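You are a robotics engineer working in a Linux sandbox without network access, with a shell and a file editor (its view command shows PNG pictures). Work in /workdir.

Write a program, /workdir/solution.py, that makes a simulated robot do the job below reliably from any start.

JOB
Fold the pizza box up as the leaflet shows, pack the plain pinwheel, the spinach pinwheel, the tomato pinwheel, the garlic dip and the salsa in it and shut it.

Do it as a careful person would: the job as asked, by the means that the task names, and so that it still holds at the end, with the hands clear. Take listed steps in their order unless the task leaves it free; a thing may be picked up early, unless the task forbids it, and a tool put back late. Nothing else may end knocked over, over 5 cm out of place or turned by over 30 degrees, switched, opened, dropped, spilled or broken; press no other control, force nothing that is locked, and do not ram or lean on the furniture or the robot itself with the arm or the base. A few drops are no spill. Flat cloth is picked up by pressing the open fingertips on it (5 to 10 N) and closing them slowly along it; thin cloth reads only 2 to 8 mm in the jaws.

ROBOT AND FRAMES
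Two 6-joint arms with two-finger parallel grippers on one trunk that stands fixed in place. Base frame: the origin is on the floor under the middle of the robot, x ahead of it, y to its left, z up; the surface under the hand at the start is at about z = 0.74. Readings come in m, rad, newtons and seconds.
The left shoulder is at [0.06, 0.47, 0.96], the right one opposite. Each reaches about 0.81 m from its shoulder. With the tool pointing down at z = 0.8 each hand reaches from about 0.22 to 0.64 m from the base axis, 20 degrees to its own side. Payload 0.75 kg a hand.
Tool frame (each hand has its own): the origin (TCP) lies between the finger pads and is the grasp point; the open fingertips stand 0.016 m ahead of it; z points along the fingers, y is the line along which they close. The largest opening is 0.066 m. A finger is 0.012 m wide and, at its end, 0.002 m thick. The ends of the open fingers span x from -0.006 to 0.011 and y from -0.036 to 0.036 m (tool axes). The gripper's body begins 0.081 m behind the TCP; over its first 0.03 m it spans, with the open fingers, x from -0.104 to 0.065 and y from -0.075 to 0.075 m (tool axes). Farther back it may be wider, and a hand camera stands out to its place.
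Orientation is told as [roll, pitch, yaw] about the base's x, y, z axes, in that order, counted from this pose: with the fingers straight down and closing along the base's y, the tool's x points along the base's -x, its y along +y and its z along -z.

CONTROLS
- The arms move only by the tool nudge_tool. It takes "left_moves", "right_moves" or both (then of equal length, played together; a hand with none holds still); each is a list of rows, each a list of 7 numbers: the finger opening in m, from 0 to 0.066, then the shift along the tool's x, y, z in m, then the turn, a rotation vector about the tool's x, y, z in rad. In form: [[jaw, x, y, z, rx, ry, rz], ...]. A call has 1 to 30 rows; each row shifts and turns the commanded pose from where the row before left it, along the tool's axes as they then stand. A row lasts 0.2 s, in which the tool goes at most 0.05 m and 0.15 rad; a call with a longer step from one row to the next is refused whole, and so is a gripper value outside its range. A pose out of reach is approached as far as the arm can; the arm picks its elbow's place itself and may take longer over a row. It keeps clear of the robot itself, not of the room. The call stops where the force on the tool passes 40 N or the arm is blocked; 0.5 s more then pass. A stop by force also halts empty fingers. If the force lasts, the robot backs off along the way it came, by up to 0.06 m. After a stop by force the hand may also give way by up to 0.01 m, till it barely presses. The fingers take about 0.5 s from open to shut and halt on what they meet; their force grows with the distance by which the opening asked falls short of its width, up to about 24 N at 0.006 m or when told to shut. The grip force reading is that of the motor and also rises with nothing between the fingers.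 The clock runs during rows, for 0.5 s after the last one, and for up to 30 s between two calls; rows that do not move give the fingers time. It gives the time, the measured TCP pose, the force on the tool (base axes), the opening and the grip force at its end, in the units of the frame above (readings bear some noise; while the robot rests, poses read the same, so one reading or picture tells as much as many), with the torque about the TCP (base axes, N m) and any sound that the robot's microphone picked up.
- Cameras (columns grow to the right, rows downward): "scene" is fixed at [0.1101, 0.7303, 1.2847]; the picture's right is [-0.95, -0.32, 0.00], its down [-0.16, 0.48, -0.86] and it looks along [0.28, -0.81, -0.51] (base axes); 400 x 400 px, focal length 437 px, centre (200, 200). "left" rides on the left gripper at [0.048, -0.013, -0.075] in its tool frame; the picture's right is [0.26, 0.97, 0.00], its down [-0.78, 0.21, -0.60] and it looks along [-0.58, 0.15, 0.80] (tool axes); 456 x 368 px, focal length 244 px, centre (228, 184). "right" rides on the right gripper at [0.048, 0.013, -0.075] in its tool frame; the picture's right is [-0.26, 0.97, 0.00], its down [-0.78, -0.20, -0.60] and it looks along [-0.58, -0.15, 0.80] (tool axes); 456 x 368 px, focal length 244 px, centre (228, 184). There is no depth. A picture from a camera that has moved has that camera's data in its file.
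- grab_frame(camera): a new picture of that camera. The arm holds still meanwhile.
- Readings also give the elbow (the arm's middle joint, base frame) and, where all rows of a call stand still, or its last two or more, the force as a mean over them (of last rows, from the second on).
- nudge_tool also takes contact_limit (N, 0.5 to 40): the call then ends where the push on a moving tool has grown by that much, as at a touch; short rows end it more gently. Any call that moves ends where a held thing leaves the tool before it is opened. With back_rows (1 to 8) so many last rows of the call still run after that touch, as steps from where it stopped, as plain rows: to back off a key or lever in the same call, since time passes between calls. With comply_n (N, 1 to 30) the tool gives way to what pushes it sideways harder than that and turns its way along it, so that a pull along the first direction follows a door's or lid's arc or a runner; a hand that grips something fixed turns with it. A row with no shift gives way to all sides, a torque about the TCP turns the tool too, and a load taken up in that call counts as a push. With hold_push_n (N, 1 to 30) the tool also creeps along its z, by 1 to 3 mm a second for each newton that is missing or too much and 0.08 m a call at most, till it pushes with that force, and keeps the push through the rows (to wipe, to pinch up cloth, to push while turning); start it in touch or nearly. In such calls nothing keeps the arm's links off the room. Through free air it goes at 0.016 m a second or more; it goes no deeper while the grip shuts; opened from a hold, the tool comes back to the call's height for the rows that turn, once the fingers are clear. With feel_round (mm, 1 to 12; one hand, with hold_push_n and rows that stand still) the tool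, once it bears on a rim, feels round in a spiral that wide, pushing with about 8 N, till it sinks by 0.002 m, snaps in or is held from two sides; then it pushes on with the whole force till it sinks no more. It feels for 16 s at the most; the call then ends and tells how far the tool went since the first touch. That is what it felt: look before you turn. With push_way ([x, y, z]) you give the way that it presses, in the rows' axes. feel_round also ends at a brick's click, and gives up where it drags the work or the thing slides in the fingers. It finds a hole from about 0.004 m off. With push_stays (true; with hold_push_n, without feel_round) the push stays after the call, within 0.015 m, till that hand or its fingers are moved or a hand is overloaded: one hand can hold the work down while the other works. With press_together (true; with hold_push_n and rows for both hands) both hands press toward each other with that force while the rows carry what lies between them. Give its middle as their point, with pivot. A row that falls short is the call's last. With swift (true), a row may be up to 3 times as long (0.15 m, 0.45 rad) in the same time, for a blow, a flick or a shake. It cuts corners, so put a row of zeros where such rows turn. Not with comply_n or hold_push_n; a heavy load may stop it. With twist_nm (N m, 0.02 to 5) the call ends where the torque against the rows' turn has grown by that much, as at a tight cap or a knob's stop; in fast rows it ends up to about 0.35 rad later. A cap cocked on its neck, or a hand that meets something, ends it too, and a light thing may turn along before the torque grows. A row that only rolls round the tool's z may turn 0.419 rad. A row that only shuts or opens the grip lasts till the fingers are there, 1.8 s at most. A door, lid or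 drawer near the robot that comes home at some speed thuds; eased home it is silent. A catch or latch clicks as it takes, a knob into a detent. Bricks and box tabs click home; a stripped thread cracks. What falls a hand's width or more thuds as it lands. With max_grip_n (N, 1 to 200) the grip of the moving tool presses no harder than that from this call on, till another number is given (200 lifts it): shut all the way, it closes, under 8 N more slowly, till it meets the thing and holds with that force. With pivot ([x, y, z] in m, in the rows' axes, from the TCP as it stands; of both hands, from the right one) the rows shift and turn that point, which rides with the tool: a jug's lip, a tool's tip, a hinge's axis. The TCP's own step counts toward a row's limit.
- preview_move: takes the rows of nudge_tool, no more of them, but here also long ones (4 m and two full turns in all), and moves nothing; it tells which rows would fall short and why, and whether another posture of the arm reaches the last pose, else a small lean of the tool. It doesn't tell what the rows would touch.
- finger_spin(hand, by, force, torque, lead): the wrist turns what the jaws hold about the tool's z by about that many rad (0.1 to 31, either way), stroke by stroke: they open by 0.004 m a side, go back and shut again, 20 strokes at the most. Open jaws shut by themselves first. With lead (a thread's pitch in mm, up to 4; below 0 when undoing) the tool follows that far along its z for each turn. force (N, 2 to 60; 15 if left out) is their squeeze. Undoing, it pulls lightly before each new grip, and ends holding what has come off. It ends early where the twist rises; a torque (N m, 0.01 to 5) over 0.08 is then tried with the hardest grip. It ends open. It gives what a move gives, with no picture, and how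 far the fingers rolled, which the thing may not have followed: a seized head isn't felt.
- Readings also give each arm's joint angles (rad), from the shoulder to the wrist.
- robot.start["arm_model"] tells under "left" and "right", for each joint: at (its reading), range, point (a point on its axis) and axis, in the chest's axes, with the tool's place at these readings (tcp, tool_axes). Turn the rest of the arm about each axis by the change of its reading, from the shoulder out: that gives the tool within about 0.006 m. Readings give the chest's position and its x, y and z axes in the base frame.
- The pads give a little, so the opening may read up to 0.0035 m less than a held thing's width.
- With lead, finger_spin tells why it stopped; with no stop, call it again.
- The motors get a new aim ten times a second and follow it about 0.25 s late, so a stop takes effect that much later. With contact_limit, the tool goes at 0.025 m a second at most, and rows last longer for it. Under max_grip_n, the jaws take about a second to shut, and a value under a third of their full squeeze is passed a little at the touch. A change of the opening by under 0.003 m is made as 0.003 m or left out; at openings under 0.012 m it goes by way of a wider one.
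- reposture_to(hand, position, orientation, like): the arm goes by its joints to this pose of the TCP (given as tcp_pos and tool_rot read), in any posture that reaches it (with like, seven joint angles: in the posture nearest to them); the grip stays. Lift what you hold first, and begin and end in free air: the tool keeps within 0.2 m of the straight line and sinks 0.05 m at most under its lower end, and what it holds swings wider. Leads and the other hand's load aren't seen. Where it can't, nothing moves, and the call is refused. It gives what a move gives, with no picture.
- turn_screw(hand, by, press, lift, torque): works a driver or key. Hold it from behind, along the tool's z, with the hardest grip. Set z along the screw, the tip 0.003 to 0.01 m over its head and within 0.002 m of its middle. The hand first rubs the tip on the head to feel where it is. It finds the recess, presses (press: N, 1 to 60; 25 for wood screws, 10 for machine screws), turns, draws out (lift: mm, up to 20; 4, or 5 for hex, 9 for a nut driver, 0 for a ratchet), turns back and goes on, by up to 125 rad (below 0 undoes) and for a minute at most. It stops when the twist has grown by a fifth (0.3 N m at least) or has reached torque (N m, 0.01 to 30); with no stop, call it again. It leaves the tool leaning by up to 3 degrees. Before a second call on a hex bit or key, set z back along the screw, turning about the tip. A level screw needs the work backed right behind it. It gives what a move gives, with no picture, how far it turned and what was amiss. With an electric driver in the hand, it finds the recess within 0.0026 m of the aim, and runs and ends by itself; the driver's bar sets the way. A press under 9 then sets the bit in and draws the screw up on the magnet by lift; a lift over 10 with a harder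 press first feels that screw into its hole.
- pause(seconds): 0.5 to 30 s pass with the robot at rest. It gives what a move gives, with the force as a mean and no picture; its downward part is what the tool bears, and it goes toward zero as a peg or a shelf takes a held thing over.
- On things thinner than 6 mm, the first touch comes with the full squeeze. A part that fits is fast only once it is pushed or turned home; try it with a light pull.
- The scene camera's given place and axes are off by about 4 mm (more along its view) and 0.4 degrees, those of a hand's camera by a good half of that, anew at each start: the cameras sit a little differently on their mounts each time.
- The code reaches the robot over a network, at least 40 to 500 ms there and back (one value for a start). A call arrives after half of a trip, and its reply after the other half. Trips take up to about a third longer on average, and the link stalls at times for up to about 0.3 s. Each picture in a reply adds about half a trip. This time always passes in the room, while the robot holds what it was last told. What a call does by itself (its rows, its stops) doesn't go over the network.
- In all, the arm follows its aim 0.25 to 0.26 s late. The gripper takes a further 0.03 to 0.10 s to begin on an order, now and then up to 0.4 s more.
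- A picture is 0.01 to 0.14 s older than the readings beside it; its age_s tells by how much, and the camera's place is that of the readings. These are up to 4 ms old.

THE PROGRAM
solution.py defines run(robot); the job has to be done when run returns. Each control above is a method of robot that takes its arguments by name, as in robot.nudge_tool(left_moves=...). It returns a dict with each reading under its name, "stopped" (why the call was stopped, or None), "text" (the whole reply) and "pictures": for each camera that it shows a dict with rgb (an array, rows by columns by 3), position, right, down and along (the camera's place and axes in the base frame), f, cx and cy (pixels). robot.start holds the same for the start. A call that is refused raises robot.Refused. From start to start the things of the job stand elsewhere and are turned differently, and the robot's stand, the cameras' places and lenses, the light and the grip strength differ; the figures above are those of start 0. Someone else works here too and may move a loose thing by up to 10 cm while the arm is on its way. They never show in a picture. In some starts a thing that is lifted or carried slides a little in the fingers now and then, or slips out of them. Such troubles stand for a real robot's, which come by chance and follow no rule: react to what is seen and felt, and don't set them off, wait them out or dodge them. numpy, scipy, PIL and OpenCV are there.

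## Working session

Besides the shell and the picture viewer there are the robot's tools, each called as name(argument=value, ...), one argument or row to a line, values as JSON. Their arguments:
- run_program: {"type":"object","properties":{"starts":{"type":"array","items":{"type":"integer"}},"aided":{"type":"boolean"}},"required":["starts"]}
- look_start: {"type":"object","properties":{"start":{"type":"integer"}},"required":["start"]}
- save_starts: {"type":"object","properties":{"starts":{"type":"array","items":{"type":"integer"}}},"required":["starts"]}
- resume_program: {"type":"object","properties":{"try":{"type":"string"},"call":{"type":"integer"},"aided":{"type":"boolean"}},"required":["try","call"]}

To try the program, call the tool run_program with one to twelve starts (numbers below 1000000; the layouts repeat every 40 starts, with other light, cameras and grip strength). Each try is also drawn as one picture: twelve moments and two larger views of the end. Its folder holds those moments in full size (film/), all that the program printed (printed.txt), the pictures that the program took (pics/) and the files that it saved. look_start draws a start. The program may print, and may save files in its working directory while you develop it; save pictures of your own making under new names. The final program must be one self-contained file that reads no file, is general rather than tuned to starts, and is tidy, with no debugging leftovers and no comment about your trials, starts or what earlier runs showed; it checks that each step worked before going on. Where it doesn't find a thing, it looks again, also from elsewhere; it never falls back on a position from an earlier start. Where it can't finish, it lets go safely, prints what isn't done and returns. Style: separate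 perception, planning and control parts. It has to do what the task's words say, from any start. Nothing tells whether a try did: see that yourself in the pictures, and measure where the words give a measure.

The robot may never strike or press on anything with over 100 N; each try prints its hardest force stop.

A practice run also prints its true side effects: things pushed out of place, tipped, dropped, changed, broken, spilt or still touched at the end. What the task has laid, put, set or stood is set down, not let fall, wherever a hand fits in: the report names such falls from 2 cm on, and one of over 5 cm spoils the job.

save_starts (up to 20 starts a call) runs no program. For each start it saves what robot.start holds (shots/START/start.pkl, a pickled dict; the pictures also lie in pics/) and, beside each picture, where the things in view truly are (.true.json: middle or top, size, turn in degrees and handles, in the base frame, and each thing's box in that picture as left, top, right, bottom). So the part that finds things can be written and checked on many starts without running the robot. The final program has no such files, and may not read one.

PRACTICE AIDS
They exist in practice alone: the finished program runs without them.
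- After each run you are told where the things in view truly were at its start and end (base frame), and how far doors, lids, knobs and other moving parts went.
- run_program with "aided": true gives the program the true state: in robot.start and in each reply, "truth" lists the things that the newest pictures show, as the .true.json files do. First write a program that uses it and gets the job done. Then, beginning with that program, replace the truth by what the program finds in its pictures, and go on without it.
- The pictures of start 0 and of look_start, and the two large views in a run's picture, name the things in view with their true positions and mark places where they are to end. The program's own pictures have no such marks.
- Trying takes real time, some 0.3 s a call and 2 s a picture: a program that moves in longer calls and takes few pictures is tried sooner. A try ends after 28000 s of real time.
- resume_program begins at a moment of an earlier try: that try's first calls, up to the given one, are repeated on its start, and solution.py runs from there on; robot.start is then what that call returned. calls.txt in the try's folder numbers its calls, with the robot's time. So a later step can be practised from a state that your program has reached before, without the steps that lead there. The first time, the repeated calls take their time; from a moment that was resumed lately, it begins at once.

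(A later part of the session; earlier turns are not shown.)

```bash
cd /workdir && cat dev/sim.py && cat dev/h5.py && cat dev/harness.py && cat dev/mk.py
```

```text
# offline walk through the job with ideal execution: sim.py layout [seed]
exec(open('/workdir/dev/lib.py').read())
LEAF=pickle.load(open('/workdir/tmp/leaf.pkl','rb'))
class Sim(Job):
    clicks=0
    def __init__(s,k,seed=0):
        st=startof(k); tr=s.tracker=Tracker(st); L=LEAF[k]; t=L[1]; b=t['pizza box']; s.rng=np.random.default_rng(seed); s.seed=seed
        tr.state[:3]=*b['centre'][:2],np.radians((b['yaw']+360)%360-180)
        room=s.room=Room(tr,{}); del room.things['unseen']
        room.things['leaflet']=[block(on_table(*L[0])@LEAFLET_LEAN,-LEAFLET/2*[0,1,0],LEAFLET*[0,.5,1]+[150,0,0],14)]
        y=t['black serving tray']; s.tray=on_table(*y['centre'][:2],np.radians(y['yaw']+(90 if y['size'][0]<y['size'][1] else 0))); s.t=t
        room.things['tray']=tray_blocks(s.tray); s.out=[]; s.right=s.left=None
    def check(s,*a): s.tracker.rival={}
    def act(s,action,tag):
        sp,o,h=s.room.choose(action,s.box)
        if sp<TOO_TIGHT: s.out.append('!'+tag); raise Trouble('no room '+tag)
        p=o(s.box); r=p.result
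        if tag=='mv': s.out.append(place(r.floor)+('%.0f'%sp if sp<8 else ''))
        elif sp<8: s.out.append('%s:%.0f'%(tag,sp))
        j=s.rng.normal(0,1,3)*[.004,.005,.025]*(3 if 'front ear' in tag else 1)*bool(s.seed)
        s.tracker.expect(r.placed(pose(position=(*j[:2],0))@r.floor@pose(spin(Z*j[2]))))
    def lift(s,n): s.act(lifting(n),'lift '+n); s.tracker.expect(s.box.bent({n:s.box.angles[n]+3}))
    def squeeze(s,n): s.act(squeezing(n),'sq')
    def handle(s,a,creases,*r):
        s.act(a,'mv' if not creases else list(creases)[0])
        if creases and 'side' in list(creases)[0] and s.box.angles[list(creases)[0]]>70: s.tracker.expect(s.box.bent({list(creases)[0]:83,list(creases)[1]:-2}))
    def shove(s,a): s.out.append('drag'); s.act(a,'mv')
    def tip_forward(s): s.act(tipping_forward(),'tip')
    def roll(s): s.act(rolling_over(),'roll'); s.clicks=2
    def push_lid(s): s.act(pushing_lid(),'push')
    def push_lid_shut(s): s.act(pushing_lid(True),'shut')
    def press(s,*a): s.act(a[0],'press'); return 0
    def pack(s): s.achieve(lambda: not s.make_room(s._packing_needs(), PACKING_PLACE), ["back wall"], 5, "make room for packing")
def one(a):
    global print
    k,seed=a; W=Sim(k,seed); t=time.time(); print=lambda *a:0; W.out.append(place(W.box.floor))
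    try:
        for n,f in zip('abcdefgh',[W.raise_sides,partial(W.turn_ears_in,'front'),W.roll_front_wall,partial(W.turn_ears_in,'back'),W.raise_lid_flaps,W.raise_back_wall,W.pack,W.shut]):
            W.out.append(n.upper()); f()
    except Trouble as e: W.out.append('FAIL')
    return '%d/%d %s %.0fs'%(k,seed,' '.join(W.out),time.time()-t)
if __name__=='__main__':
    import multiprocessing as mp
    ks=[int(k) for k in sys.argv[1].split(',')] if sys.argv[1]!='all' else range(20)
    with mp.Pool() as P:
        for l in P.imap(one,[(k,int(s)) for k in ks for s in sys.argv[2:] or [0]]): print(l,flush=True)
def run(robot):
    W=begin(robot,Job); QUIET[0]=True; TALK[0]=False; LIMIT[0]=SPY.t+2600
    stages=[('s',W.survey),('a',W.raise_sides),('b',partial(W.turn_ears_in,'front')),('c',W.roll_front_wall),('d',partial(W.turn_ears_in,'back')),
            ('e',W.raise_lid_flaps),('f',W.raise_back_wall),('g',W.pack),('h',W.shut)]
    try:
        for name,f in stages:
            if name in getattr(W,'done',''): continue
            ONLY[:]=[] if name in 'sabc' else ["FBE","NBE","BW","L","FWi","NWi","FL"]
            f(); snap(); W.done=getattr(W,'done','')+name; print(SPY.n,'DONE',name,'t=%.0f'%SPY.t,describe(truth()),goods(W) if name in 'gh' else ''); checkpoint(name,W)
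        W.clear_hands(); snap(); print('END',describe(truth()))
    except (Trouble,Enough) as t: print('TROUBLE',repr(t))
    finally: savelog()


# ---- dev harness
import pickle,base64,time
np.set_printoptions(precision=1,suppress=True,linewidth=170)
LOG=[]; LIMIT=[1800]
class Enough(Exception): pass
def tname(n): return 'pizza box '+n.replace('far ','left ').replace('near ','right ').replace('wing','lid wing').replace('flap','lid flap')
SHORT={n:''.join(w[0] for w in n.split()).upper() for n in CREASES}; SHORT.update({'far wing':'FWi','near wing':'NWi','flap':'FL'})
class Spy:
    def __init__(s,robot,n=0):
        s.robot,s.start,s.Refused,s.n=robot,robot.start,robot.Refused,n; s.truth={}; s.seen=[]; s.note(robot.start)
    def note(s,r):
        if r.get('truth') is not None:
            s.seen=[t['name'] for t in r['truth']]
            for t in r['truth']: s.truth[t['name']]=t
        s.t=r.get('t',getattr(s,'t',0))
        for k in r:
            if 'reach' in k or 'sound' in k or 'hear' in k or 'short' in k: print('   !!',s.n,k[:40],str(r[k])[:80])
        if r.get('stopped'): print('   STOP',s.n,r['stopped'][:120])
    def __getattr__(s,k):
        def f(**kw):
            if s.t>LIMIT[0]: raise Enough()
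            r=getattr(s.robot,k)(**kw); s.n+=1; s.note(r); return r
        return f
def true_box(spy,old):
    ang={n:spy.truth[tname(n)]['now'] if tname(n) in spy.seen else old.angles[n] for n in CREASES}
    B=Box(np.eye(4),ang); P=[];Q=[]
    if 'pizza box' in spy.seen: P.append([0,0,0]);Q.append(spy.truth['pizza box']['centre'])
    F=B.frames()
    for n in CREASES:
        if tname(n) in spy.seen and all(tname(m) in spy.seen for m in lineage(n)[1:-1]) and 'ear' not in n and 'wing' not in n:
            P.append(F[n][:3,3]);Q.append(spy.truth[tname(n)]['pivot'])
    if not P: return Box(old.floor,ang)
    P,Q=np.array(P,float),np.array(Q); T=old.floor.copy(); b=spy.truth['pizza box']
    flat='pizza box' in spy.seen and b['tilt']==0 and b['centre'][2]<.7425
    if 'pizza box' in spy.seen:
        y=np.radians(b['yaw']+180)
        if flat or abs(np.angle(np.exp(1j*(y-np.arctan2(T[1,0],T[0,0])))))>.05: T[:3,:3]=spin(Z*y)
    R=Rotation.align_vectors(np.r_[Q-Q.mean(0),T[:3,:3].T*.02],np.r_[P-P.mean(0),np.eye(3)*.02])[0].as_matrix()
    if flat: R=spin(Z*np.arctan2(R[1,0],R[0,0]))
    T=pose(R,Q.mean(0)-R@P.mean(0))
    if flat: T[2,3]=TABLE+CARD*MM/2
    return Box(T,ang)
ONLY=[]
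def describe(B):
    e=Rotation.from_matrix(B.floor[:3,:3]).as_euler('xyz',degrees=True); p=B.floor[:3,3]*1e3
    return '[%.0f %.0f %.1fd'%(p[0],p[1],e[2])+(' z%.0f r%.0f p%.0f'%(p[2]-741.3,e[0],e[1]) if abs(e[:2]).max()>.5 or p[2]>743 else '')+'] '+' '.join('%s=%.0f'%(SHORT[n],a) for n,a in B.angles.items() if abs(a)>=2 and (not ONLY or SHORT[n] in ONLY))
def tips(A,B):
    T=inverse(B.floor)@A.pose
    return ' '.join('(%.0f %.0f %.1f)'%tuple(apply(T,[0,sg*A.width/2*MM,0])*1e3+[0,0,1.3]) for sg in((-1,1) if A.width>4 else (0,)))
TRUE=[Box(on_table(.35,-.15,0),{n:0 for n in CREASES})]
def truth():
    if SPY.truth: TRUE[0]=true_box(SPY,TRUE[0])
    return TRUE[0]
def rep(tag,A):
    B=truth()
    print(SPY.n,tag,A.hand[0],'w%.1f g%.0f'%(A.width,A.squeeze),tips(A,B if SPY.truth else A.tracker.box),describe(B) if SPY.truth else ''); return B
def snap(cam='scene',tag=''):
    LOG.append(dict(kind='shot',tag=tag,cam=cam,pic=SPY.grab_frame(camera=cam)['pictures'][cam]))
def checkpoint(name,W):
    W.right.wait(.5)
    st=dict(n=SPY.n,truth=SPY.truth,true=TRUE[0],tracker={k:v for k,v in W.tracker.__dict__.items() if k not in('last','free_views')},things=W.room.things,
            W={k:v for k,v in W.__dict__.items() if k not in('tracker','arms','left','right','room','view')},
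            arms={h:{k:v for k,v in a.__dict__.items() if k not in('robot','tracker','reply','partner')} for h,a in W.arms.items()})
    pickle.dump(plain(st),open(f'cp_{name}.pkl','wb'))
def plain(o):
    if isinstance(o,Box): return ('Box',o.floor,o.angles)
    if isinstance(o,dict): return {k:plain(v) for k,v in o.items()}
    return o
def unplain(o):
    if isinstance(o,tuple) and len(o)==3 and isinstance(o[0],str) and o[0]=='Box': return Box(*o[1:])
    if isinstance(o,dict): return {k:unplain(v) for k,v in o.items()}
    return o
def begin(robot,make):
    global SPY
    st=unplain(pickle.loads(base64.b64decode(RESUME))) if RESUME else None
    SPY=Spy(robot,st['n'] if st else 0)
    if st: SPY.start={**robot.start,'pictures':{h:dict(right=X,down=Y,along=Z,position=X,f=1,cx=1,cy=1,rgb=np.zeros((2,2,3))) for h in SIGN}}
    W=make(SPY)
    if st:
        SPY.truth={**st['truth'],**SPY.truth}; TRUE[0]=st['true']
        W.tracker.__dict__.update(st['tracker']); W.room.things={k:[(*b,False)[:4] for b in t] for k,t in st['things'].items()}; W.__dict__.update(st['W'])
        if not W.tracker.lookalikes: W.tracker.lookalikes=[f for k,t in W.room.things.items() for b in t for f in faces(inverse(b[0]),-b[1]/MM,b[1]/MM)]
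        for h,a in W.arms.items(): a.__dict__.update({k:v for k,v in st['arms'][h].items() if k!='lost'})
    return W
def savelog(): pickle.dump(LOG,open('log.pkl','wb'))
_play=Arm._play
def play(s,rows,**o):
    if not rows: return True
    m=min(joint_margin(r[0]) for r in rows)
    if m<.02: print('   LIMIT',np.degrees(min((r[0] for r in rows),key=joint_margin)))
    ok=_play(s,rows,**o); LOG.append(dict(kind='move',hand=s.hand,n=SPY.n,q=s.q,aim=s.aim_q,heading=s.heading,trim=s.trim.copy(),push=s.push,rows=len(rows),err=(s.pose-s.aim)[:3,3]*1e3,f=s.reply[s.hand+'_force'])); return ok
Arm._play=play
_sight=Tracker.sight
def sight(s,*a): SPY.shot=a; return _sight(s,*a)
Tracker.sight=sight
_correct=Tracker.correct
QUIET=[False]
def correct(s,si,search=0.):
    x,P,rv=s.state.copy(),s.covariance.copy(),dict(s.rival); t=time.process_time(); v=_correct(s,si,search); t=time.process_time()-t; B=truth(); E=s._box(s.last.state)
    d=inverse(B.floor)@E.floor
    bad=' '.join('%s=%.0f%+.0f~%.0f'%(SHORT[n],B.angles[n],E.angles[n]-B.angles[n],s.doubt(s.bends([n]))) for n in CREASES if abs(E.angles[n]-B.angles[n])>2.5)
    tag='%s %s%s m%.0f s%.1f z%.0f'%(si.hand[0],v[:4],'*' if search else '',s.last.matched,s.last.stray,s.last.surprise)+(' err %.0f %.0f %.1fd %s'%(*(E.floor-B.floor)[:2,3]*1e3,np.degrees(np.arctan2(d[1,0],d[0,0])),bad) if SPY.truth else ' '+describe(E))
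    if not QUIET[0] or v!=FITS: print(SPY.n,'  #%d'%sum(l['kind']=='shot' for l in LOG),tag)
    LOG.append(dict(kind='shot',tag=tag,cam=si.hand,args=SPY.shot[:4],pic=dict(rgb=SPY.shot[4]),x=x,P=P.astype('f8'),search=search,alike=s.lookalikes,rival=rv,fit=s.last.state.copy(),white=s.white[si.hand],mount=s.mount[si.hand],lens=s.lens[si.hand],floor=B.floor,angles=B.angles,n=SPY.n,cpu=t,
                    truth={n:SPY.truth[n] for n in SPY.seen if 'pizza' not in n}))
    return v
Tracker.correct=correct
TALK=[True]; FINE=[99]
def lead(arm,way,**o):
    n=FINE[0] if len(way)>8 else 99
    for k in range(0,max(len(way),1),n):
        ok=arm.follow(way[k:k+n],**o)
        if TALK[0] and way: rep('   .',arm)
        if not ok: break
    if not ok: raise Trouble(f"the {arm.hand} hand was stopped")
Hands.lead=staticmethod(lead)
_doing=Hands.doing
def doing(s,action,slip,creases,or_else=()):
    sp,o,h=s.room.choose(action,s.box)
    def nm(o): return o and o.func.__name__+str([tuple(a) if isinstance(a,Grasp) else a.func.__name__ if isinstance(a,partial) else a for a in o.args if not isinstance(a,np.ndarray)]).replace("'","").replace('right, ','')
    print(SPY.n,'==',nm(o),nm(h) or '','spare %.0f t=%.0f'%(sp,SPY.t),describe(truth()) if SPY.truth and not TALK[0] else ''); return _doing(s,action,slip,creases,or_else)
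Hands.doing=doing
_insist=Arm.insist
def insist(s,way,most):
    f=s.follow
    def follow(w,**o):
        r=f(w,**o); TALK[0] and rep('   i e%.0f,%.0f,%.0f F%.0f,%.0f,%.0f'%(*(s.aim-s.pose)[:3,3]*1e3,*s.push[0]),s); return r
    s.follow=follow
    try: return _insist(s,way,most)
    finally: del s.follow
Arm.insist=insist
_print=print; OUT=open('out.txt','w')
def print(*a): _print(*a,file=OUT,flush=True)

def goods(W):
    B=truth(); o=[]
    for n in GOODS:
        t=SPY.truth.get(n)
        if t:
            c=np.array(t['centre']); l=apply(inverse(B.floor),c)*1e3
            o.append('%s'%n[:2]+('[%.0f %.0f %.0f]'%(*l[:2],c[2]*1e3-740) if abs(l[:2]).max()<100 else '(%.0f %.0f %.0f)'%(*c[:2]*1e3,c[2]*1e3-740))+(' tilt%.0f'%t['tilt'] if t['tilt'] else ''))
    return ' '.join(o)
_name_discs=name_discs
def name_discs(discs,known):
    f=_name_discs(discs,known); SPY.discs=discs,f; return f
_spot=Workplace.spot
def spot(s,*a):
    r=_spot(s,*a); d,f=SPY.discs; LOG[-1]['discs']=[tuple(x) for x in d]
    if not QUIET[0] or TALK[0]: print(SPY.n,'  spot',' '.join('%s%.2f'%(n[:2],f[n].roundness)+('(%.0f,%.0f)'%tuple((s.goods[n]-SPY.truth[n]['centre'])[:2]*1e3) if n in SPY.truth else '') for n in r),'| other',' '.join('%.2f'%x.roundness for x in d if not any(x is y for y in f.values()) and x.roundness>.5))
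    return r
Workplace.spot=spot
_ferry=Hands.ferry
def ferry(s,n):
    print(SPY.n,'== ferry',n,'t=%.0f'%SPY.t)
    try: return _ferry(s,n)
    finally: print('    ',goods(s))
Hands.ferry=ferry
_held=Hands._feel_for
def held(s,n):
    if TALK[0] and n in SPY.truth: print('     held w%.1f g%.1f'%(s.left.width,s.left.squeeze),np.round(apply(inverse(s.left.pose),SPY.truth[n]['centre'])*1e3),'tilt',SPY.truth[n]['tilt'],'z%.0f'%(SPY.truth[n]['centre'][2]*1e3-740))
    return _held(s,n)
Hands._feel_for=held
def wall(tag,A):
    a=[SPY.truth[tname(n)]['now'] for n in ('front wall','wall top','inner wall')]; h=np.radians(np.cumsum(a)); L=np.array([48.9,6.9,50.1]); B=truth()
    T=inverse(B.floor)@A.pose
    print(SPY.n,tag,'w%.1f g%.0f'%(A.width,A.squeeze),'%.1f %.1f %.1f'%tuple(a),'tab v%.1f z%.1f'%(101.6+L@np.cos(h),L@np.sin(h)),tips(A,B),'lean%.0f'%np.degrees(np.arcsin(-T[1,2])),'' if all(tname(n) in SPY.seen for n in ('front wall','wall top','inner wall')) else 'STALE', 'z%.0f'%(B.floor[2,3]*1e3-741.3) if B.floor[2,3]>.743 else '')
_latch=Hands._latch
def latch(s,A,plan):
    if not SPY.truth: return _latch(s,A,plan)
    g=A.grip
    def grip(*a): r=g(*a); wall('   grip%s'%(a and a[0] or ''),A); return r
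    A.grip=grip
    try: return _latch(s,A,plan)
    finally: del A.grip; wall('   latched',A)
Hands._latch=latch
import sys,glob,base64,pickle,py_compile
# mk.py exp.py [run checkpoint]
src=''.join(open(f).read() for f in sorted(glob.glob('/workdir/src/*.py')))
res=''
if len(sys.argv)>2:
    d=glob.glob(f'/workdir/runs/{int(sys.argv[2].split("_")[0]):03d}_start{sys.argv[2].split("_")[1] if "_" in sys.argv[2] else "*"}')[0]
    b=open(f'{d}/cp_{sys.argv[3]}.pkl','rb').read()
    if len(sys.argv)>4:
        st=pickle.loads(b); n=st['n']=int(sys.argv[4]); L=[l for l in pickle.load(open(d+'/log.pkl','rb')) if 'x' in l and l['n']>n][0]
        st['tracker'].update(state=L['x'],covariance=L['P'],rival={}); st['arms']={h:{} for h in st['arms']}; st['true']=('Box',L['floor'],L['angles']); b=pickle.dumps(st)
    res=base64.b64encode(b).decode(); print('resume',d.split('/')[-1],pickle.loads(b)['n'])
open('/workdir/solution.py','w').write(src+open('/workdir/dev/harness.py').read()+f'RESUME="{res}"\n'+''.join(open('/workdir/dev/'+f+'.py').read() for f in sys.argv[1].split('+')))
py_compile.compile('/workdir/solution.py',doraise=True)
```

```bash
cd /workdir && cat src/c_plan.py
```

```text
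# ======================================================================================
# PLANNING
# ======================================================================================

FREE = np.zeros((2, 3))
Step = namedtuple("Step", "pose jaw push box", defaults=(None, FREE, None))


def pushing(force, at=0.0):
    """A force that the hand exerts, `at` millimetres from its middle along its closing line."""
    return np.array([force, np.multiply(force, at)])


def down(newtons, at=0.0):
    return pushing(-Z * newtons, at)


Action = namedtuple("Action", "options holds", defaults=((),))
AMPLE, ENOUGH, TOO_TIGHT = 14, 3, -3     # millimetres to spare, beyond the margins of things
MOST_EFFORT = 15000                      # postures to try in one search for a place


class Trouble(Exception):
    """A step that cannot be done or did not work."""


def at_crease(crease, out, along, up, rise, flip, skew=0.0, offset=0.0):
    """A hand pose in a crease's frame. The hand's back points `rise` degrees up from the flat
    panel, leans by `skew` along the crease, and its jaws close across the crease. The point
    (out, along, up) lies `offset` from the hand's middle toward the inner finger."""
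    grasp = pose(np.array([[0, 0, -1], [-flip, 0, 0], [0, flip, 0.0]]))
    return crease @ shift(out, along, up) @ turn(Y, -rise) @ shift(z=-offset) @ turn(Z, skew) @ grasp


def on_panel(crease, angle, out, along, flip, skew=0.0, ahead=0.0):
    """The hand with its fingertips on either face of a panel that is folded by `angle`."""
    return at_crease(crease @ turn(Y, -angle), out, along, 0, ahead, flip, skew)


# ---- keeping clear -------------------------------------------------------------------

def block(frame, low, high, margin, rounded=False):
    """A solid between two corners (mm) of a frame, to be kept `margin` millimetres away from."""
    low, high = np.array(low, float), np.array(high, float)
    return inverse(frame @ shift(*(low + high) / 2)), np.abs(high - low) / 2 * MM, margin * MM, rounded


def disc_block(foot, margin):
    return block(pose(position=foot), (-RADIUS, -RADIUS, 0), (RADIUS, RADIUS, HEIGHT), margin, True)


def tray_blocks(tray):
    """The tray, and the space over it where the goods may lie."""
    corner, inner = TRAY * [0.5, 0.5, 1], TRAY * [0.5, 0.5, 0] + [-15, -15, TRAY_FLOOR + HEIGHT]
    return [block(tray, high * [-1, -1, -3], high, 8) for high in (corner, inner)]


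def rim_blocks(tray):
    corner = TRAY * [0.5, 0.5, 1]
    return [block(tray @ turn(Z, half), low, corner, 0) for half in (0, 180)
            for low in ((corner[0] - TRAY_RIM, -corner[1], 0), (-corner[0], corner[1] - TRAY_RIM, 0))]


def beam(a, b, radius, margin):
    frame = pose(Rotation.align_vectors([b - a], [Z])[0].as_matrix(), a)
    return block(frame, (-radius, -radius, -radius), (radius, radius, np.linalg.norm(b - a) / MM + radius), margin)


class Solids:
    def __init__(self, blocks):
        self.to_local, self.halves, self.margins, self.rounded = (np.array(part) for part in zip(*blocks))

    def gap(self, points, radii):
        """How many millimetres a set of balls has to spare."""
        local = points @ self.to_local[:, :3, :3].transpose(0, 2, 1) + self.to_local[:, None, :3, 3]
        local[self.rounded] = np.linalg.norm(local[self.rounded, :, :2], axis=2)[..., None] * X + local[self.rounded] * Z
        beyond = np.abs(local) - self.halves[:, None]
        distance = np.linalg.norm(np.maximum(beyond, 0), axis=2) + np.minimum(beyond.max(2), 0)
        return (distance - radii - self.margins[:, None]).min() / MM


HAND_PARTS = [((-35, -75, -127), (35, 75, -97)), ((-104, -25, -150), (-35, 25, -100)), ((35, -30, -125), (62, 30, -90))]
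FINGER_SECTIONS = np.array([(0, -1.3, 8.2, 0, 3), (15, -7, 11, 1.5, 9), (30, -12, 14, 3, 15), (50, -19, 17, 5, 22),
                            (75, -25, 17, 7, 28)])     # so far behind the tip: least and most x, least and most y


def hand_points(pitch):
    return np.concatenate([
        np.stack(np.meshgrid(*[np.linspace(a, b, int((b - a) / pitch) + 2) for a, b in zip(*part)]), -1).reshape(-1, 3)
        for part in HAND_PARTS]) * MM


def finger_points(backs):
    sections = np.array([np.interp(backs, FINGER_SECTIONS[:, 0], column) for column in FINGER_SECTIONS.T]).T
    return np.array([(x, y, -back) for back, x0, x1, y0, y1 in sections for x in (x0, (x0 + x1) / 2, x1) for y in (y0, y1)])


def both_fingers(points, jaw):
    points = (points + [0, jaw / 2, 0]) * MM
    return np.r_[points, points * [1, -1, 1]]


HAND_POINTS, FINGER_POINTS = hand_points(26), finger_points(FINGER_SECTIONS[:, 0])
FINE_HAND_POINTS, FINE_FINGER_POINTS = hand_points(8), finger_points(np.arange(0, 76, 4))
ROBOT = Solids([block(np.eye(4), (-200, -620, 770), (160, 620, 830), 22)]
               + [block(pose(position=shoulder), low, high, 22) for shoulder in SHOULDER.values()
                  for low, high in (((-100, -100, -130), (90, 100, -85)), ((-55, -55, -85), (55, 55, 30)))])


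def arm_balls(T, joints, jaw):
    """Balls (middles, radii) that cover a hand, its wrist and its forearm; the fingers' come first."""
    hand = apply(T, np.r_[both_fingers(FINGER_POINTS, jaw), HAND_POINTS])
    links = np.r_[np.linspace(apply(T, (0, 0, -0.15)), joints[4], 3), np.linspace(joints[4], joints[2], 9)[1:]]
    return np.r_[hand, links], np.r_[np.zeros(len(hand)), np.full(len(links), 0.036)]


def box_blocks(box, margin):
    return [block(frame, PANELS[name].outline.min(0) / MM, PANELS[name].outline.max(0) / MM, margin)
            for name, frame in box.frames().items()]


def table_block(margin):
    return block(np.eye(4), (-1000, -1500, 0), (1500, 1500, TABLE / MM), margin)


class Room:
    """What the arms must keep clear of, and ways and viewpoints that do so."""

    def __init__(self, tracker, arms):
        self.tracker, self.arms, self.random, self.effort = tracker, arms, np.random.default_rng(0), 0
        self.things = {"unseen": [block(np.eye(4), (500, -900, 740), (900, 900, 1010), 0),
                                  block(np.eye(4), (150, -900, 740), (900, 900, 870), 0)]}

    def _things(self, but=()):
        return [part for name, thing in self.things.items() if name not in but for part in thing]

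    def _arm_blocks(self, hand, q, jaw, margin):
        T, joints = self.tracker.arm(hand, q)
        return [block(T, *part, margin) for part in HAND_PARTS] + [
            block(T, (-20, -jaw / 2 - 22, -97), (16, jaw / 2 + 22, 0), margin - 10),
            beam(apply(T, (0, 0, -0.15)), joints[4], 36, margin), beam(joints[4], joints[2], 36, margin),
            beam(joints[2], joints[1], 40, margin)]

    def solids(self, hand):
        """All that is in the way of a hand that travels."""
        other = self.arms[OTHER[hand]]
        return Solids([table_block(12)] + self._things() + box_blocks(self.tracker.box, 26 if self.arms[hand].loaded else 14)
                      + self._arm_blocks(other.hand, other.q, other.jaw, 30))

    def gap(self, hand, q, jaw, solids):
        """The millimetres that a posture has to spare; the joints' ends and a straight wrist count as well."""
        T, _, joints = arm_chain(hand, q)
        reach = (0.602 - np.linalg.norm(joints[4] - joints[0])) / MM
        return min(ROBOT.gap(*arm_balls(T, joints, jaw)), solids.gap(*arm_balls(*self.tracker.arm(hand, q), jaw)),
                   (joint_margin(q) - 0.04) * 200, (q[4] - 0.22) * 200, reach)

    def spare(self, plan, holder=None, floor=-1000):
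        """The millimetres that an arm has to spare while its fingers work on the box, beside
        a hand that holds the box down. Below `floor`, the exact figure does not matter."""
        blocks = self._things(("tray", "goods") if plan.close else ())
        if holder:
            blocks += self._arm_blocks(holder.hand, self.tracker.joints_for(holder.hand, holder.contact), holder.start.jaw, 25)
        solids, least, postures = Solids(blocks), np.inf, [None]
        for step in plan.samples:
            self.effort += 1
            postures.append(self.tracker.joints_for(plan.hand, step.pose, postures[-1]))
            least = -1000 if postures[-1] is None else min(least, self.gap(plan.hand, postures[-1], step.jaw, solids))
            if least <= floor:
                return least
        for step, q in zip(plan.samples, postures[1:]):
            points, radii = (part[2 * len(FINGER_POINTS):] for part in arm_balls(*self.tracker.arm(plan.hand, q), 0))
            gap = Solids([table_block(2)] + (box_blocks(step.box, 2) if step.box else [])).gap(points, radii)
            least = min(least, gap) if gap < 0 else least
        if plan.close:
            points, solids = np.r_[both_fingers(FINE_FINGER_POINTS, plan.start.jaw), FINE_HAND_POINTS], Solids(plan.close)
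            least = min(least, *(3 * solids.gap(apply(step.pose, points), 0) for step in plan["near"][1:]))
        return least

    def room_for(self, box):
        """The millimetres that the box has to spare at its place."""
        points = np.concatenate([apply(frame, RIMS[name][0][::3]) for name, frame in box.frames().items()])
        return min(Solids(self._things()).gap(points, 0) + 6, ROBOT.gap(points, 0) + 16)

    def _room_on_way(self, plan, box):
        """The millimetres that the box has to spare while it is moved, if that is too little and less than it has now."""
        least = min((self.room_for(step.box) for step in plan.samples if step.box), default=AMPLE)
        return least if least < min(0, self.room_for(box)) - 2 else AMPLE

    def choose(self, action, box, floor=-1000):
        """The first way of doing an action that has ample room, or else the roomiest: (spare, option, hold)."""
        best, most = (floor, None, None), self._room_on_way(action.options[0](box), box)
        for hold in action.holds or [None]:
            holder = hold and hold(box)
            limit = min(most, self.spare(holder, floor=best[0])) if hold else most
            for option in action.options:
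                if best[0] >= limit:
                    break
                spare = min(limit, self.spare(option(box), holder, best[0]))
                if spare > best[0]:
                    best = spare, option, hold
            if best[0] >= most:
                break
        return best

    def place_for(self, needs, liked, box, carry):
        """The place nearest to a liked one where the box has room for some actions, given as
        (action, crease angles), and to which `carry` can bring it: (spare, place)."""
        def distance(offset):
            return np.linalg.norm(np.multiply(offset, (1, 0.7, 2.5)))

        best, self.effort = (TOO_TIGHT, None), 0
        for offset in sorted(itertools.product(range(-45, 46, 15), range(-80, 81, 20), range(-15, 16, 5)), key=distance):
            if self.effort > MOST_EFFORT or best[0] >= max(ENOUGH + 1 - distance(offset) / 40, AMPLE - distance(offset) / 4):
                break
            place = on_table(liked[0] + offset[0] * MM, liked[1] + offset[1] * MM, np.radians(liked[2] + offset[2]))
            spare = min(AMPLE, self.room_for(box.placed(place)) + AMPLE / 2)
            for need in list(needs) if spare > best[0] else ():
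                spare = min(spare, self.choose(need[0], box.bent(need[1]).placed(place), best[0] + 1)[0])
                if spare <= best[0] + 1:
                    needs, spare = [need] + [other for other in needs if other is not need], best[0]
                    break
            if spare > best[0]:
                way = self.choose(carry(place), box, max(best[0] - AMPLE / 2, TOO_TIGHT))
                if way[1]:
                    best = max(best, (min(spare, way[0] + AMPLE / 2), place), key=lambda pair: pair[0])
        return best

    def route(self, hand, goal, jaw):
        """Postures that lead through free air from where the arm is to the goal."""
        start, solids = self.arms[hand].aim_q, self.solids(hand)
        nodes = [start, goal] + [q for end in (start, goal) for q in self._ways_out(hand, end)]
        ends = [(q, min(0, self.gap(hand, q, jaw, solids)) - 1.5) for q in (start, goal)]

        def free(a, b):
            for k in sorted(steps(0, 1, 0.014 / max(travel(a, b), 1e-6)), key=lambda k: abs(k - 0.5)):
                q = a + k * (b - a)
                allowed = min(least * max(0, 1 - travel(q, end) / 0.12) for end, least in ends)
                if self.gap(hand, q, jaw, solids) < allowed - 0.5:
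                    return False
            return True

        known = {}
        for _ in range(5):
            lengths = np.array([[travel(a, b) + 0.1 * np.abs(a - b).max() + 0.02 for b in nodes] for a in nodes])
            while True:
                for pair in (pair for pair, ok in known.items() if not ok):
                    lengths[pair] = lengths[pair[::-1]] = np.inf
                before = dijkstra(lengths, indices=1, return_predecessors=True)[1]
                if before[0] < 0:
                    break
                path = [0]
                while path[-1] != 1:
                    path.append(before[path[-1]])
                for pair in zip(path, path[1:]):
                    if pair not in known:
                        known[pair] = free(nodes[pair[0]], nodes[pair[1]])
                    if not known[pair]:
                        break
                else:
                    return [nodes[k] for k in path[1:]]
            tries = (start + self.random.random(6) * (goal - start) + self.random.normal([0, -0.3, 0, 0, 0, 0], 0.35)
                     for _ in range(400))
            nodes += itertools.islice((q for q in tries if self.gap(hand, q, jaw, solids) > 8), 10)
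        raise Trouble(f"the {hand} hand finds no free way")

    def _ways_out(self, hand, q):
        T = self.tracker.hand_pose(hand, q)
        poses = [T @ shift(z=-40), T @ shift(z=-90), shift(z=50) @ T, shift(z=130) @ T]
        postures = [self.tracker.joints_for(hand, place, q) for place in poses]
        return [q for q in postures + [q - [0, 0.25, 0, 0, 0, 0], q - [0, 0.6, -0.1, 0, 0, 0]] if q is not None]

    def viewpoints(self, hand, target, like, distances, spread=50, count=40):
        """Free postures, turned up to `spread` degrees from the pose `like`, that show the target above the fingers."""
        solids, found = self.solids(hand), []
        focal, centre, _ = self.tracker.lens[hand]
        for _ in range(count * 15):
            turned = self.random.uniform(-1, 1, 3) * np.radians(spread) * [0.8, 0.8, 1.4]
            place = pose(like[:3, :3] @ spin(turned)) @ self.tracker.mount[hand]
            ray = place[:3, :3] @ np.r_[(self.random.uniform((180, 75), (290, 125)) - centre) / focal, 1]
            place[:3, 3] = target - ray / np.linalg.norm(ray) * self.random.uniform(*distances)
            q = self.tracker.joints_for(hand, place @ inverse(self.tracker.mount[hand]))
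            if q is not None and ray[2] < -0.3 and self.gap(hand, q, OPEN, solids) > 6:
                found.append(q)
            if len(found) == count:
                break
        return found


def travel(a, b):
    """About how far the hand's parts go between two postures, in metres."""
    return np.abs(a - b) @ [0.5, 0.5, 0.4, 0.2, 0.2, 0.1]


def leaning(hand, place, lean):
    """The hand over a place, its back leaning toward its shoulder and its camera on that side."""
    away = place - SHOULDER[hand]
    return pose(position=place) @ turn(Z, np.degrees(np.arctan2(away[1], away[0]))) @ turn(Y, -lean) @ DOWN
```

```bash
cd /workdir && timeout 560 python3 dev/sim.py 13,18,3,17,1,16 1 2>&1 | tail -12
```

```text
13/1 [446 -238 30] A [390 -220 -0] lift near side:6 [350 -220 -0] B near front ear:6 C [380 -150 -0] roll:4 D E [375 -120 5] F G H 50s
18/1 [433 -258 -1] A B far front ear:3 C [380 -210 -0] [380 -150 0] roll:4 D near back ear:7 E [375 -120 0] [375 -120 0] [375 -120 0] F G H 104s
3/1 [381 -163 11] A [390 -220 5] lift near side:5 lift far back ear:6 B C [350 -170 -0] [380 -150 5] roll:6 D E [375 -100 0] [375 -100 -0] [375 -100 -0] F G H 32s
17/1 [364 -60 -23] A [390 -200 0] sq:3 B far front ear:6 C [380 -150 0] roll:8 D [375 -100 0] E near wing:7 F G H 15s
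1/1 [378 -132 -1] A [390 -200 0] sq:3 B far front ear:6 C [380 -150 0] roll:8 D [375 -100 0] E near wing:7 F G H 14s
16/1 [352 -83 1] A drag [350 -200 0] [390 -200 -0] [390 -200 0] B [360 -220 -5] C [380 -150 -0] D near back ear:6 E [375 -100 0] [375 -100 0] near wing:5 F G H 15s
```

```bash
cd /workdir && cat src/e_work.py src/d_arm.py
```

```text
class Workplace:
    """Both arms with what is known about the room: goes to places and looks at things."""

    def __init__(self, robot):
        self.tracker = Tracker(robot.start)
        self.arms = {hand: Arm(robot, hand, self.tracker) for hand in SIGN}
        self.left, self.right = self.arms["left"], self.arms["right"]
        self.left.partner, self.right.partner = self.right, self.left
        self.room = Room(self.tracker, self.arms)
        self.tray, self.view, self.alarms, self.goods = None, None, {}, {}

    @property
    def box(self):
        return self.tracker.box

    @property
    def clicks(self):
        return self.left.clicks + self.right.clicks

    def go(self, arm, goal, jaw=OPEN):
        """Through free air to a pose or a posture."""
        q = goal if np.ndim(goal) == 1 else self.tracker.joints_for(arm.hand, goal)
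        if q is None:
            raise Trouble(f"the {arm.hand} hand cannot reach")
        arm.anchor()
        jaw = 0 if arm.loaded else jaw
        if not arm.swing(self.room.route(arm.hand, q, max(jaw, arm.width)), jaw):
            raise Trouble(f"the {arm.hand} arm was stopped on its way")

    def park(self, arm):
        rest = pose(position=(0.29, -0.52 * SIGN[arm.hand], 1.06)) @ DOWN
        if np.linalg.norm((arm.pose - rest)[:3, 3]) > 0.03:
            self.go(arm, rest)

    def look(self, arm, search=0.0):
        sight = arm.sight()
        verdict = self.tracker.correct(sight, search)
        self.view = self.tracker.camera(arm.hand, arm.q, arm.heading), sight.picture
        return verdict

    def look_at(self, arm, target, distances, like=DOWN, spread=30):
        """Takes the nearest of some viewpoints of a place."""
        views = self.room.viewpoints(arm.hand, np.asarray(target), like, distances, spread, 8)
        views = views or self.room.viewpoints(arm.hand, np.asarray(target), like, (0.15, 0.55), 80, 4)
        if not views:
            raise Trouble(f"the {arm.hand} hand finds nowhere to look from")
        self.go(arm, min(views, key=lambda q: travel(q, arm.q)))

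    def find_box(self, arm, within=0.13):
        """Looks for the box from high up, wherever it has got to."""
        for attempt in range(6):
            self.look_at(arm, apply(self.box.floor, (0, self.room.random.uniform(-0.08, 0.05), 0)), (0.34, 0.46),
                         spread=20 + 10 * attempt)
            if self.look(arm, within) == FITS and self.tracker.last.matched > 300:
                return
        raise Trouble("the box is not to be seen")

    def study(self, arm, spots, measures, within, distances=(0.14, 0.3), tries=4, decide=False):
        """Looks at some spots, given as hand poses, till the doubt about some measures is small; to `decide`,
        also till the estimate has no rival. Tells whether the box has been seen to be as estimated."""
        tracker, seen = self.tracker, False

        def drawback(q):
            telling = np.log(tracker.contrast(arm.hand, q) + 200) if decide and tracker.rival else 0
            return np.log(tracker.doubt(measures, arm.hand, q) + within / 2) + 0.25 * travel(q, arm.q) - telling / 2

        for attempt in range(tries):
            views = [q for T in spots for q in self.room.viewpoints(
                arm.hand, T[:3, 3], T, distances, 45 + 10 * attempt, 40 // len(spots))]
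            if not views:
                distances = (distances[0], distances[1] + 0.1)
                continue
            self.go(arm, min(views, key=drawback))
            verdict = self.look(arm)
            if verdict == DIFFERS and self.look(arm, 0.05) != FITS:
                self.find_box(arm)
            seen |= verdict != UNCLEAR
            if verdict == FITS and tracker.doubt(measures) < within and not (decide and tracker.rival):
                break
        return seen

    def check(self, arm, creases):
        """Looks how far some creases are bent."""
        creases = list({**dict.fromkeys(creases), **self.tracker.rival})
        places = [apply(self.box.frame(name), PANELS[name].outline.mean(0)) for name in creases]
        spots = [leaning(arm.hand, place, 15) @ turn(Z, roll) for place in places for roll in (-70, 0, 70)]
        if not self.study(arm, spots, self.tracker.bends(creases), 1.5, tries=5, decide=True):
            raise Trouble("the box is not clearly seen")
        self.tracker.rival = {}

    def box_is_elsewhere(self, arm):
        """Looks whether the box has left its place. An alarm that has just proved false is not raised again."""
        last = self.alarms.pop(arm.hand, None)
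        if self.look(arm) != DIFFERS or last is not None and np.linalg.norm(last - self.box.floor[:3, 3]) < 0.008:
            return False
        self.alarms[arm.hand] = self.box.floor[:3, 3]
        self.tracker.expect(slip=30)
        return True

    def in_box(self, place, edge=72):
        return np.abs(apply(inverse(self.box.floor), place)[:2]).max() < edge * MM

    def _ground(self, place):
        if self.in_box(place, 97):
            return TABLE + CARD * MM
        return TABLE + TRAY_FLOOR * MM * (np.abs(apply(inverse(self.tray), place) / MM) < TRAY / 2)[:2].all()

    def spot(self, middle, within):
        """Notes where the left camera shows goods round a place, and returns their names."""
        self.look(self.left)
        camera, picture = self.view
        found = name_discs(find_discs(camera, picture, middle, within), self.goods)
        for name, disc in found.items():
            self.goods[name] = camera.on_level(camera.pixels(disc.top), self._ground(disc.top) + HEIGHT * MM) - Z * HEIGHT * MM
        self.room.things["goods"] = [disc_block(foot, 10) for foot in self.goods.values()]
        return list(found)

    def seek(self, name, first):
        """Looks for one of the goods: at a likely place, then at the tray, the box and all round them."""
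        tray, box = self.tray[:3, 3], self.box.floor[:3, 3]
        for attempt, place in enumerate([first, first, tray, box] + [tray, (tray + box) / 2, box] * 3):
            place = place + self.room.random.normal(0, 0.008 * attempt, 3) * [1, 1, 0]
            self.look_at(self.left, place, (0.22, 0.34), leaning("left", place, 5), 25 + 3 * attempt)
            if name in self.spot(place, 0.2):
                return
        self.goods.pop(name, None)
        raise Trouble(f"the {name} is not to be seen")

    def survey(self):
        """Finds the blank and what stands round it, and learns the errors of both arms on the blank's outline."""
        right, left = self.right, self.left
        for arm in (right, left):
            arm.anchor()
        self.park(left)
        self.find_box(right, 0.2)
        self.room.things["unseen"] = [block(np.eye(4), (500, -900, 740), (900, 900, 1010), 0),
                                      block(np.eye(4), (150, 0, 740), (900, 900, 870), 0)]
        self._learn_arm(right, [(u, v) for u in (-120, 120) for v in (-260, -120, 100)], 3)
        leaflet = self._find(right, find_leaflet, (0.66, -0.2, 0.84), turn(Y, -50) @ DOWN, "leaflet")
        self.room.things["leaflet"] = [block(leaflet, -LEAFLET / 2 * [0, 1, 0], LEAFLET * [0, 0.5, 1] + [150, 0, 0], 14)]
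        self.tracker.lookalikes += faces(leaflet, -LEAFLET / 2 * [0, 1, 0], LEAFLET * [0, 0.5, 1])
        self.room.things["unseen"] = [block(np.eye(4), (150, 0, 740), (900, 900, 870), 0)]
        self._learn_arm(right, [(u, v) for u in (-120, 120) for v in (-260, -120, 100)], 4)
        self.park(right)
        self._learn_arm(left, [(u, 150) for u in (-100, 0, 100)], 3, (0.28, 0.42))
        self.find_tray((0.44, 0.2, TABLE))
        self.look_at(left, (0.43, 0.42, TABLE), (0.36, 0.46))
        self.look(left)
        clutter = [(np.eye(4), (*spots.min(0) / MM, 740), (*spots.max(0) / MM, 855)) for spots in find_clutter(*self.view)]
        self.room.things["clutter"] = [block(frame, low - 50 * Z, high, 10) for frame, low, high in clutter]
        for thing in clutter + [(self.tray, -TRAY / 2 * [0.85, 0.8, 0], TRAY / 2 * [0.85, 0.8, 4])]:
            self.tracker.lookalikes += faces(*thing)
        del self.room.things["unseen"]
        self._learn_arm(left, [(u, 150) for u in (-100, 0, 100)], 4)

    def find_tray(self, near):
        self.tray = self._find(self.left, find_tray, near, DOWN, "tray")
        self.room.things["tray"] = tray_blocks(self.tray)

    def _learn_arm(self, arm, places, looks, distances=(0.14, 0.36)):
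        spots = [leaning(arm.hand, apply(self.box.floor, np.array([u, v, 0]) * MM), 30) @ turn(X, lean) @ turn(Z, roll)
                 for (u, v), (lean, roll) in zip(itertools.cycle(places), itertools.product((-25, 25), (-100, 0, 100)))]
        misses = np.concatenate([self.tracker.misses(arm.hand, T, "floor") for T in spots])
        joints = np.degrees(np.eye(len(FIRST_SPREAD))[PART[arm.hand, "joints"]])
        self.study(arm, spots, np.r_[misses, joints], 0, distances, looks)

    def _find(self, arm, finder, where, like, name):
        views = []
        for attempt in range(6):
            self.look_at(arm, where + self.room.random.normal(0, 0.02 * attempt, 3) * [1, 1, 0], (0.34, 0.48), like)
            self.look(arm)
            views.append(self.view)
            found = finder(views[-3:]) if len(views) > 1 else None
            if found is not None:
                return found
        raise Trouble(f"the {name} is not to be seen")


# ======================================================================================
# CONTROL
# ======================================================================================

STIFFNESS = np.array([43, 265, 227, 10.4, 37, 10.4])     # of the joints' servos, N m per rad
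ROW_SHIFT, ROW_TURN, ROWS = 0.049, 0.148, 30


def servo_lag(hand, q):
    """How far the joints come to rest off their command: by their load, and either way by friction."""
    load = gravity_torques(hand, q)
    sag = np.array([-0.6, 0, 0, 1, 1.3, -1.3]) + load * [0, 3.2, 3, 16, 12, 0]
    friction = np.array([6, 3, 8.5, 3, 3, 6]) + np.abs(load) * [0, 1.6, 0, 0, 0, 0]
    return sag * 1e-3, friction * 1e-3


class Arm:
    """Moves one hand along true poses, making up for the servos' lag and the readings' errors."""

    def __init__(self, robot, hand, tracker):
        self.robot, self.hand, self.tracker, self.clicks = robot, hand, tracker, 0
        self._read(robot.start)
        self._start_afresh()
        self.jaw, self.loaded, self.partner = min(OPEN, self.width), False, None

    def _read(self, reply):
        self.reply = reply
        rough = np.delete(reply[self.hand + "_joint angles"], 2)
        fine = arm_joints(self.hand, read_pose(reply, self.hand), rough)
        self.q = fine if fine is not None and np.abs(fine - rough).max() < 0.004 else rough
        self.width = reply[self.hand + "_width"] / MM
        self.squeeze = reply[self.hand + "_gripper_force"]

    def _call(self, control, **arguments):
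        try:
            self._read(getattr(self.robot, control)(**arguments))
        except self.robot.Refused as refusal:
            if control == "nudge_tool":
                self._start_afresh()
            raise Trouble(f"the {self.hand} arm refused: {refusal}") from refusal
        self.clicks += str(self.reply.get("heard")).count("click")

    def _start_afresh(self):
        self.aim_q, self.heading, self.push = self.q, np.zeros(6), FREE
        self.trim, self.anchored = np.zeros(6), False
        self.command = arm_chain(self.hand, self.q - servo_lag(self.hand, self.q)[0])[0] @ TIP_TO_TCP

    def _carry_on(self, reply):
        """A stop of the other hand has reset this one's command too, so it takes up its push again."""
        q, jaw, push = self.aim_q, self.jaw, self.push * (0.75 if f"({self.hand} hand)" in reply["stopped"] else 1)
        self._read(reply)
        self._start_afresh()
        for _ in range(3 if push.any() else 0):
            self._call("nudge_tool", **{self.hand + "_moves": self._rows_to(q, jaw, push)})
            if not self.reply["stopped"]:
                break
            self.partner._read(self.reply)
            self.partner._start_afresh()
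            self._start_afresh()

    @property
    def pose(self):
        return self.tracker.hand_pose(self.hand, self.q)

    @property
    def aim(self):
        return self.tracker.hand_pose(self.hand, self.aim_q)

    def _rows_to(self, q, jaw, push):
        self.heading = np.clip(self.heading + (q - self.aim_q) / 0.001, -1, 1)
        self.aim_q, self.jaw, self.push = q, jaw, push
        T, axes, points = arm_chain(self.hand, q)
        sag, friction = servo_lag(self.hand, q)
        torques = np.cross(axes, T[:3, 3] - points) @ push[0] + axes @ np.cross(T[:3, 1], push[1]) * MM
        lead = torques / STIFFNESS + friction * self.heading - sag + self.trim
        target = arm_chain(self.hand, q + lead)[0] @ TIP_TO_TCP
        whole = inverse(self.command) @ target
        count = np.ceil(max(np.linalg.norm(whole[:3, 3]) / ROW_SHIFT,
                            np.linalg.norm(rotation_vector(whole)) / ROW_TURN, 1e-9))
        rows = []
        for left in range(int(count), 0, -1):
            step = blend(np.eye(4), inverse(self.command) @ target, 1 / left)
            rows.append([float(v) for v in (np.clip(jaw, 0, OPEN) * MM, *step[:3, 3], *rotation_vector(step))])
            self.command = self.command @ step
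        self.command = target
        return rows

    def _play(self, marks, **options):
        """Goes through marks of (joints, jaw, push); True if it got to the last one."""
        done, rows, stops = 0, [], 0
        while done < len(marks) or rows:
            while done < len(marks) and len(rows) < ROWS:
                rows += [(done, row) for row in self._rows_to(*marks[done])]
                done += 1
            batch, rows = rows[:ROWS], rows[ROWS:]
            self._call("nudge_tool", **{self.hand + "_moves": [row for _, row in batch]}, **options)
            why = self.reply["stopped"]
            if why or any("out of reach" in key for key in self.reply):
                self._start_afresh()
                if why:
                    self.partner._carry_on(self.reply)
                row, stops = re.search(r"row (\d+)", why or ""), stops + 1
                if not row or stops > 12 or "left the tool" not in why and f"({self.partner.hand} hand)" not in why:
                    return False
                done, rows = batch[min(int(row[1]), len(batch)) - 1][0], []
        return True

    def follow(self, way, pace=1.0, **options):
        """Goes straight from each step's pose to the next; `pace` 1 is 0.1 m or 25 degrees a second."""
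        marks, start = [(self.aim_q, self.jaw, self.push)], self.aim
        for step in way:
            q, jaw, push = marks[-1]
            whole = inverse(start) @ step.pose
            length = max(np.linalg.norm(whole[:3, 3]) / 0.02, np.linalg.norm(rotation_vector(whole)) / 0.087)
            for k in steps(0, 1, pace / max(length, 1e-6)):
                q = self.tracker.joints_for(self.hand, blend(start, step.pose, k), q)
                if q is None:
                    raise Trouble(f"the {self.hand} hand cannot reach")
                marks.append((q, jaw if step.jaw is None else jaw + k * (step.jaw - jaw),
                              push + k * (step.push - push)))
            start = step.pose
        return self._play(marks[1:], **options)

    def move(self, target=None, jaw=None, push=FREE, **options):
        return self.follow([Step(self.aim if target is None else target, jaw, push)], **options)

    def swing(self, postures, jaw=None):
        """Goes through free air by the joints, from each posture to the next."""
        marks, start = [], self.aim_q
        self.trim = np.zeros(6)
        for posture in postures:
            travel = np.abs(posture - start) @ [0.5, 0.5, 0.4, 0.2, 0.2, 0]
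            for k in steps(0, 1, min(0.045 / max(travel, 1e-6), 0.11 / max(np.abs(posture - start).max(), 1e-6))):
                marks.append((start + k * (posture - start), self.jaw if jaw is None else jaw, FREE))
            start = posture
        arrived = self._play(marks)
        self.anchored &= np.linalg.norm((self.pose - self.aim)[:3, 3]) < 0.012
        self.anchor()
        return arrived

    def anchor(self):
        """In free air, gives the robot an absolute command, from which the rows can then be counted."""
        if self.anchored:
            return
        with suppress(Trouble):
            self._call("reposture_to", hand=self.hand, position=self.command[:3, 3].tolist(),
                       orientation=Rotation.from_matrix((self.command @ DOWN)[:3, :3]).as_euler("xyz").tolist(),
                       like=list(self.reply[self.hand + "_joint angles"]))
            self.anchored = True

    def settle(self, within=1.0):
        """In free air, coaxes the joints to their aims till the hand is that many millimetres off at most."""
        for _ in range(4):
            off = inverse(self.aim) @ self.pose
            if np.linalg.norm(off[:3, 3]) < within * MM and np.linalg.norm(rotation_vector(off)) < within * 0.008:
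                return
            short = self.aim_q - self.q
            behind = np.abs(short) > 0.0008
            self.trim += np.where(behind & (short * self.heading > 0.5 * np.abs(short)), 0.8 * short, 0)
            self.heading = np.where(behind, np.sign(short), self.heading)
            self._play([(self.aim_q, self.jaw, FREE)])

    def insist(self, way, most):
        """Goes step by step, and adds the push that it takes to get to each, up to `most` newtons.
        Tells how far it has fallen short of the last one, in millimetres."""
        extra = short = np.zeros(3)
        for step in way:
            if not self.follow([step._replace(push=step.push + pushing(extra))]):
                raise Trouble(f"the {self.hand} hand was stopped")
            T, axes, points = arm_chain(self.hand, self.q)
            levers, short = np.cross(axes, T[:3, 3] - points), (self.aim - self.pose)[:3, 3]
            extra = extra + 0.6 * np.linalg.solve(levers.T @ (levers / STIFFNESS[:, None]), short)
            extra *= min(1, most / np.linalg.norm(extra))
        return short / MM

    def relent(self):
        """Takes out of a push what the joints' friction adds to its reading, which would bring on a force stop."""
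        meant = np.linalg.norm(self.push[0])
        excess = np.linalg.norm(self.reply[self.hand + "_force"]) - meant - 7
        if meant and excess > 1:
            self.move(push=self.push * max(0.5, 1 - excess / meant))

    def grip(self, force=200, jaw=0.0):
        return self.move(jaw=jaw, push=self.push, max_grip_n=force)

    def wait(self, seconds):
        self._call("pause", seconds=seconds)

    def sight(self):
        rgb = self.robot.grab_frame(camera=self.hand)["pictures"][self.hand]["rgb"]
        return self.tracker.sight(self.hand, self.q, self.heading, self.width, rgb, self.loaded)
```

```bash
cd /workdir && python3 dev/mk.py h5
```

```text
(no output)
```

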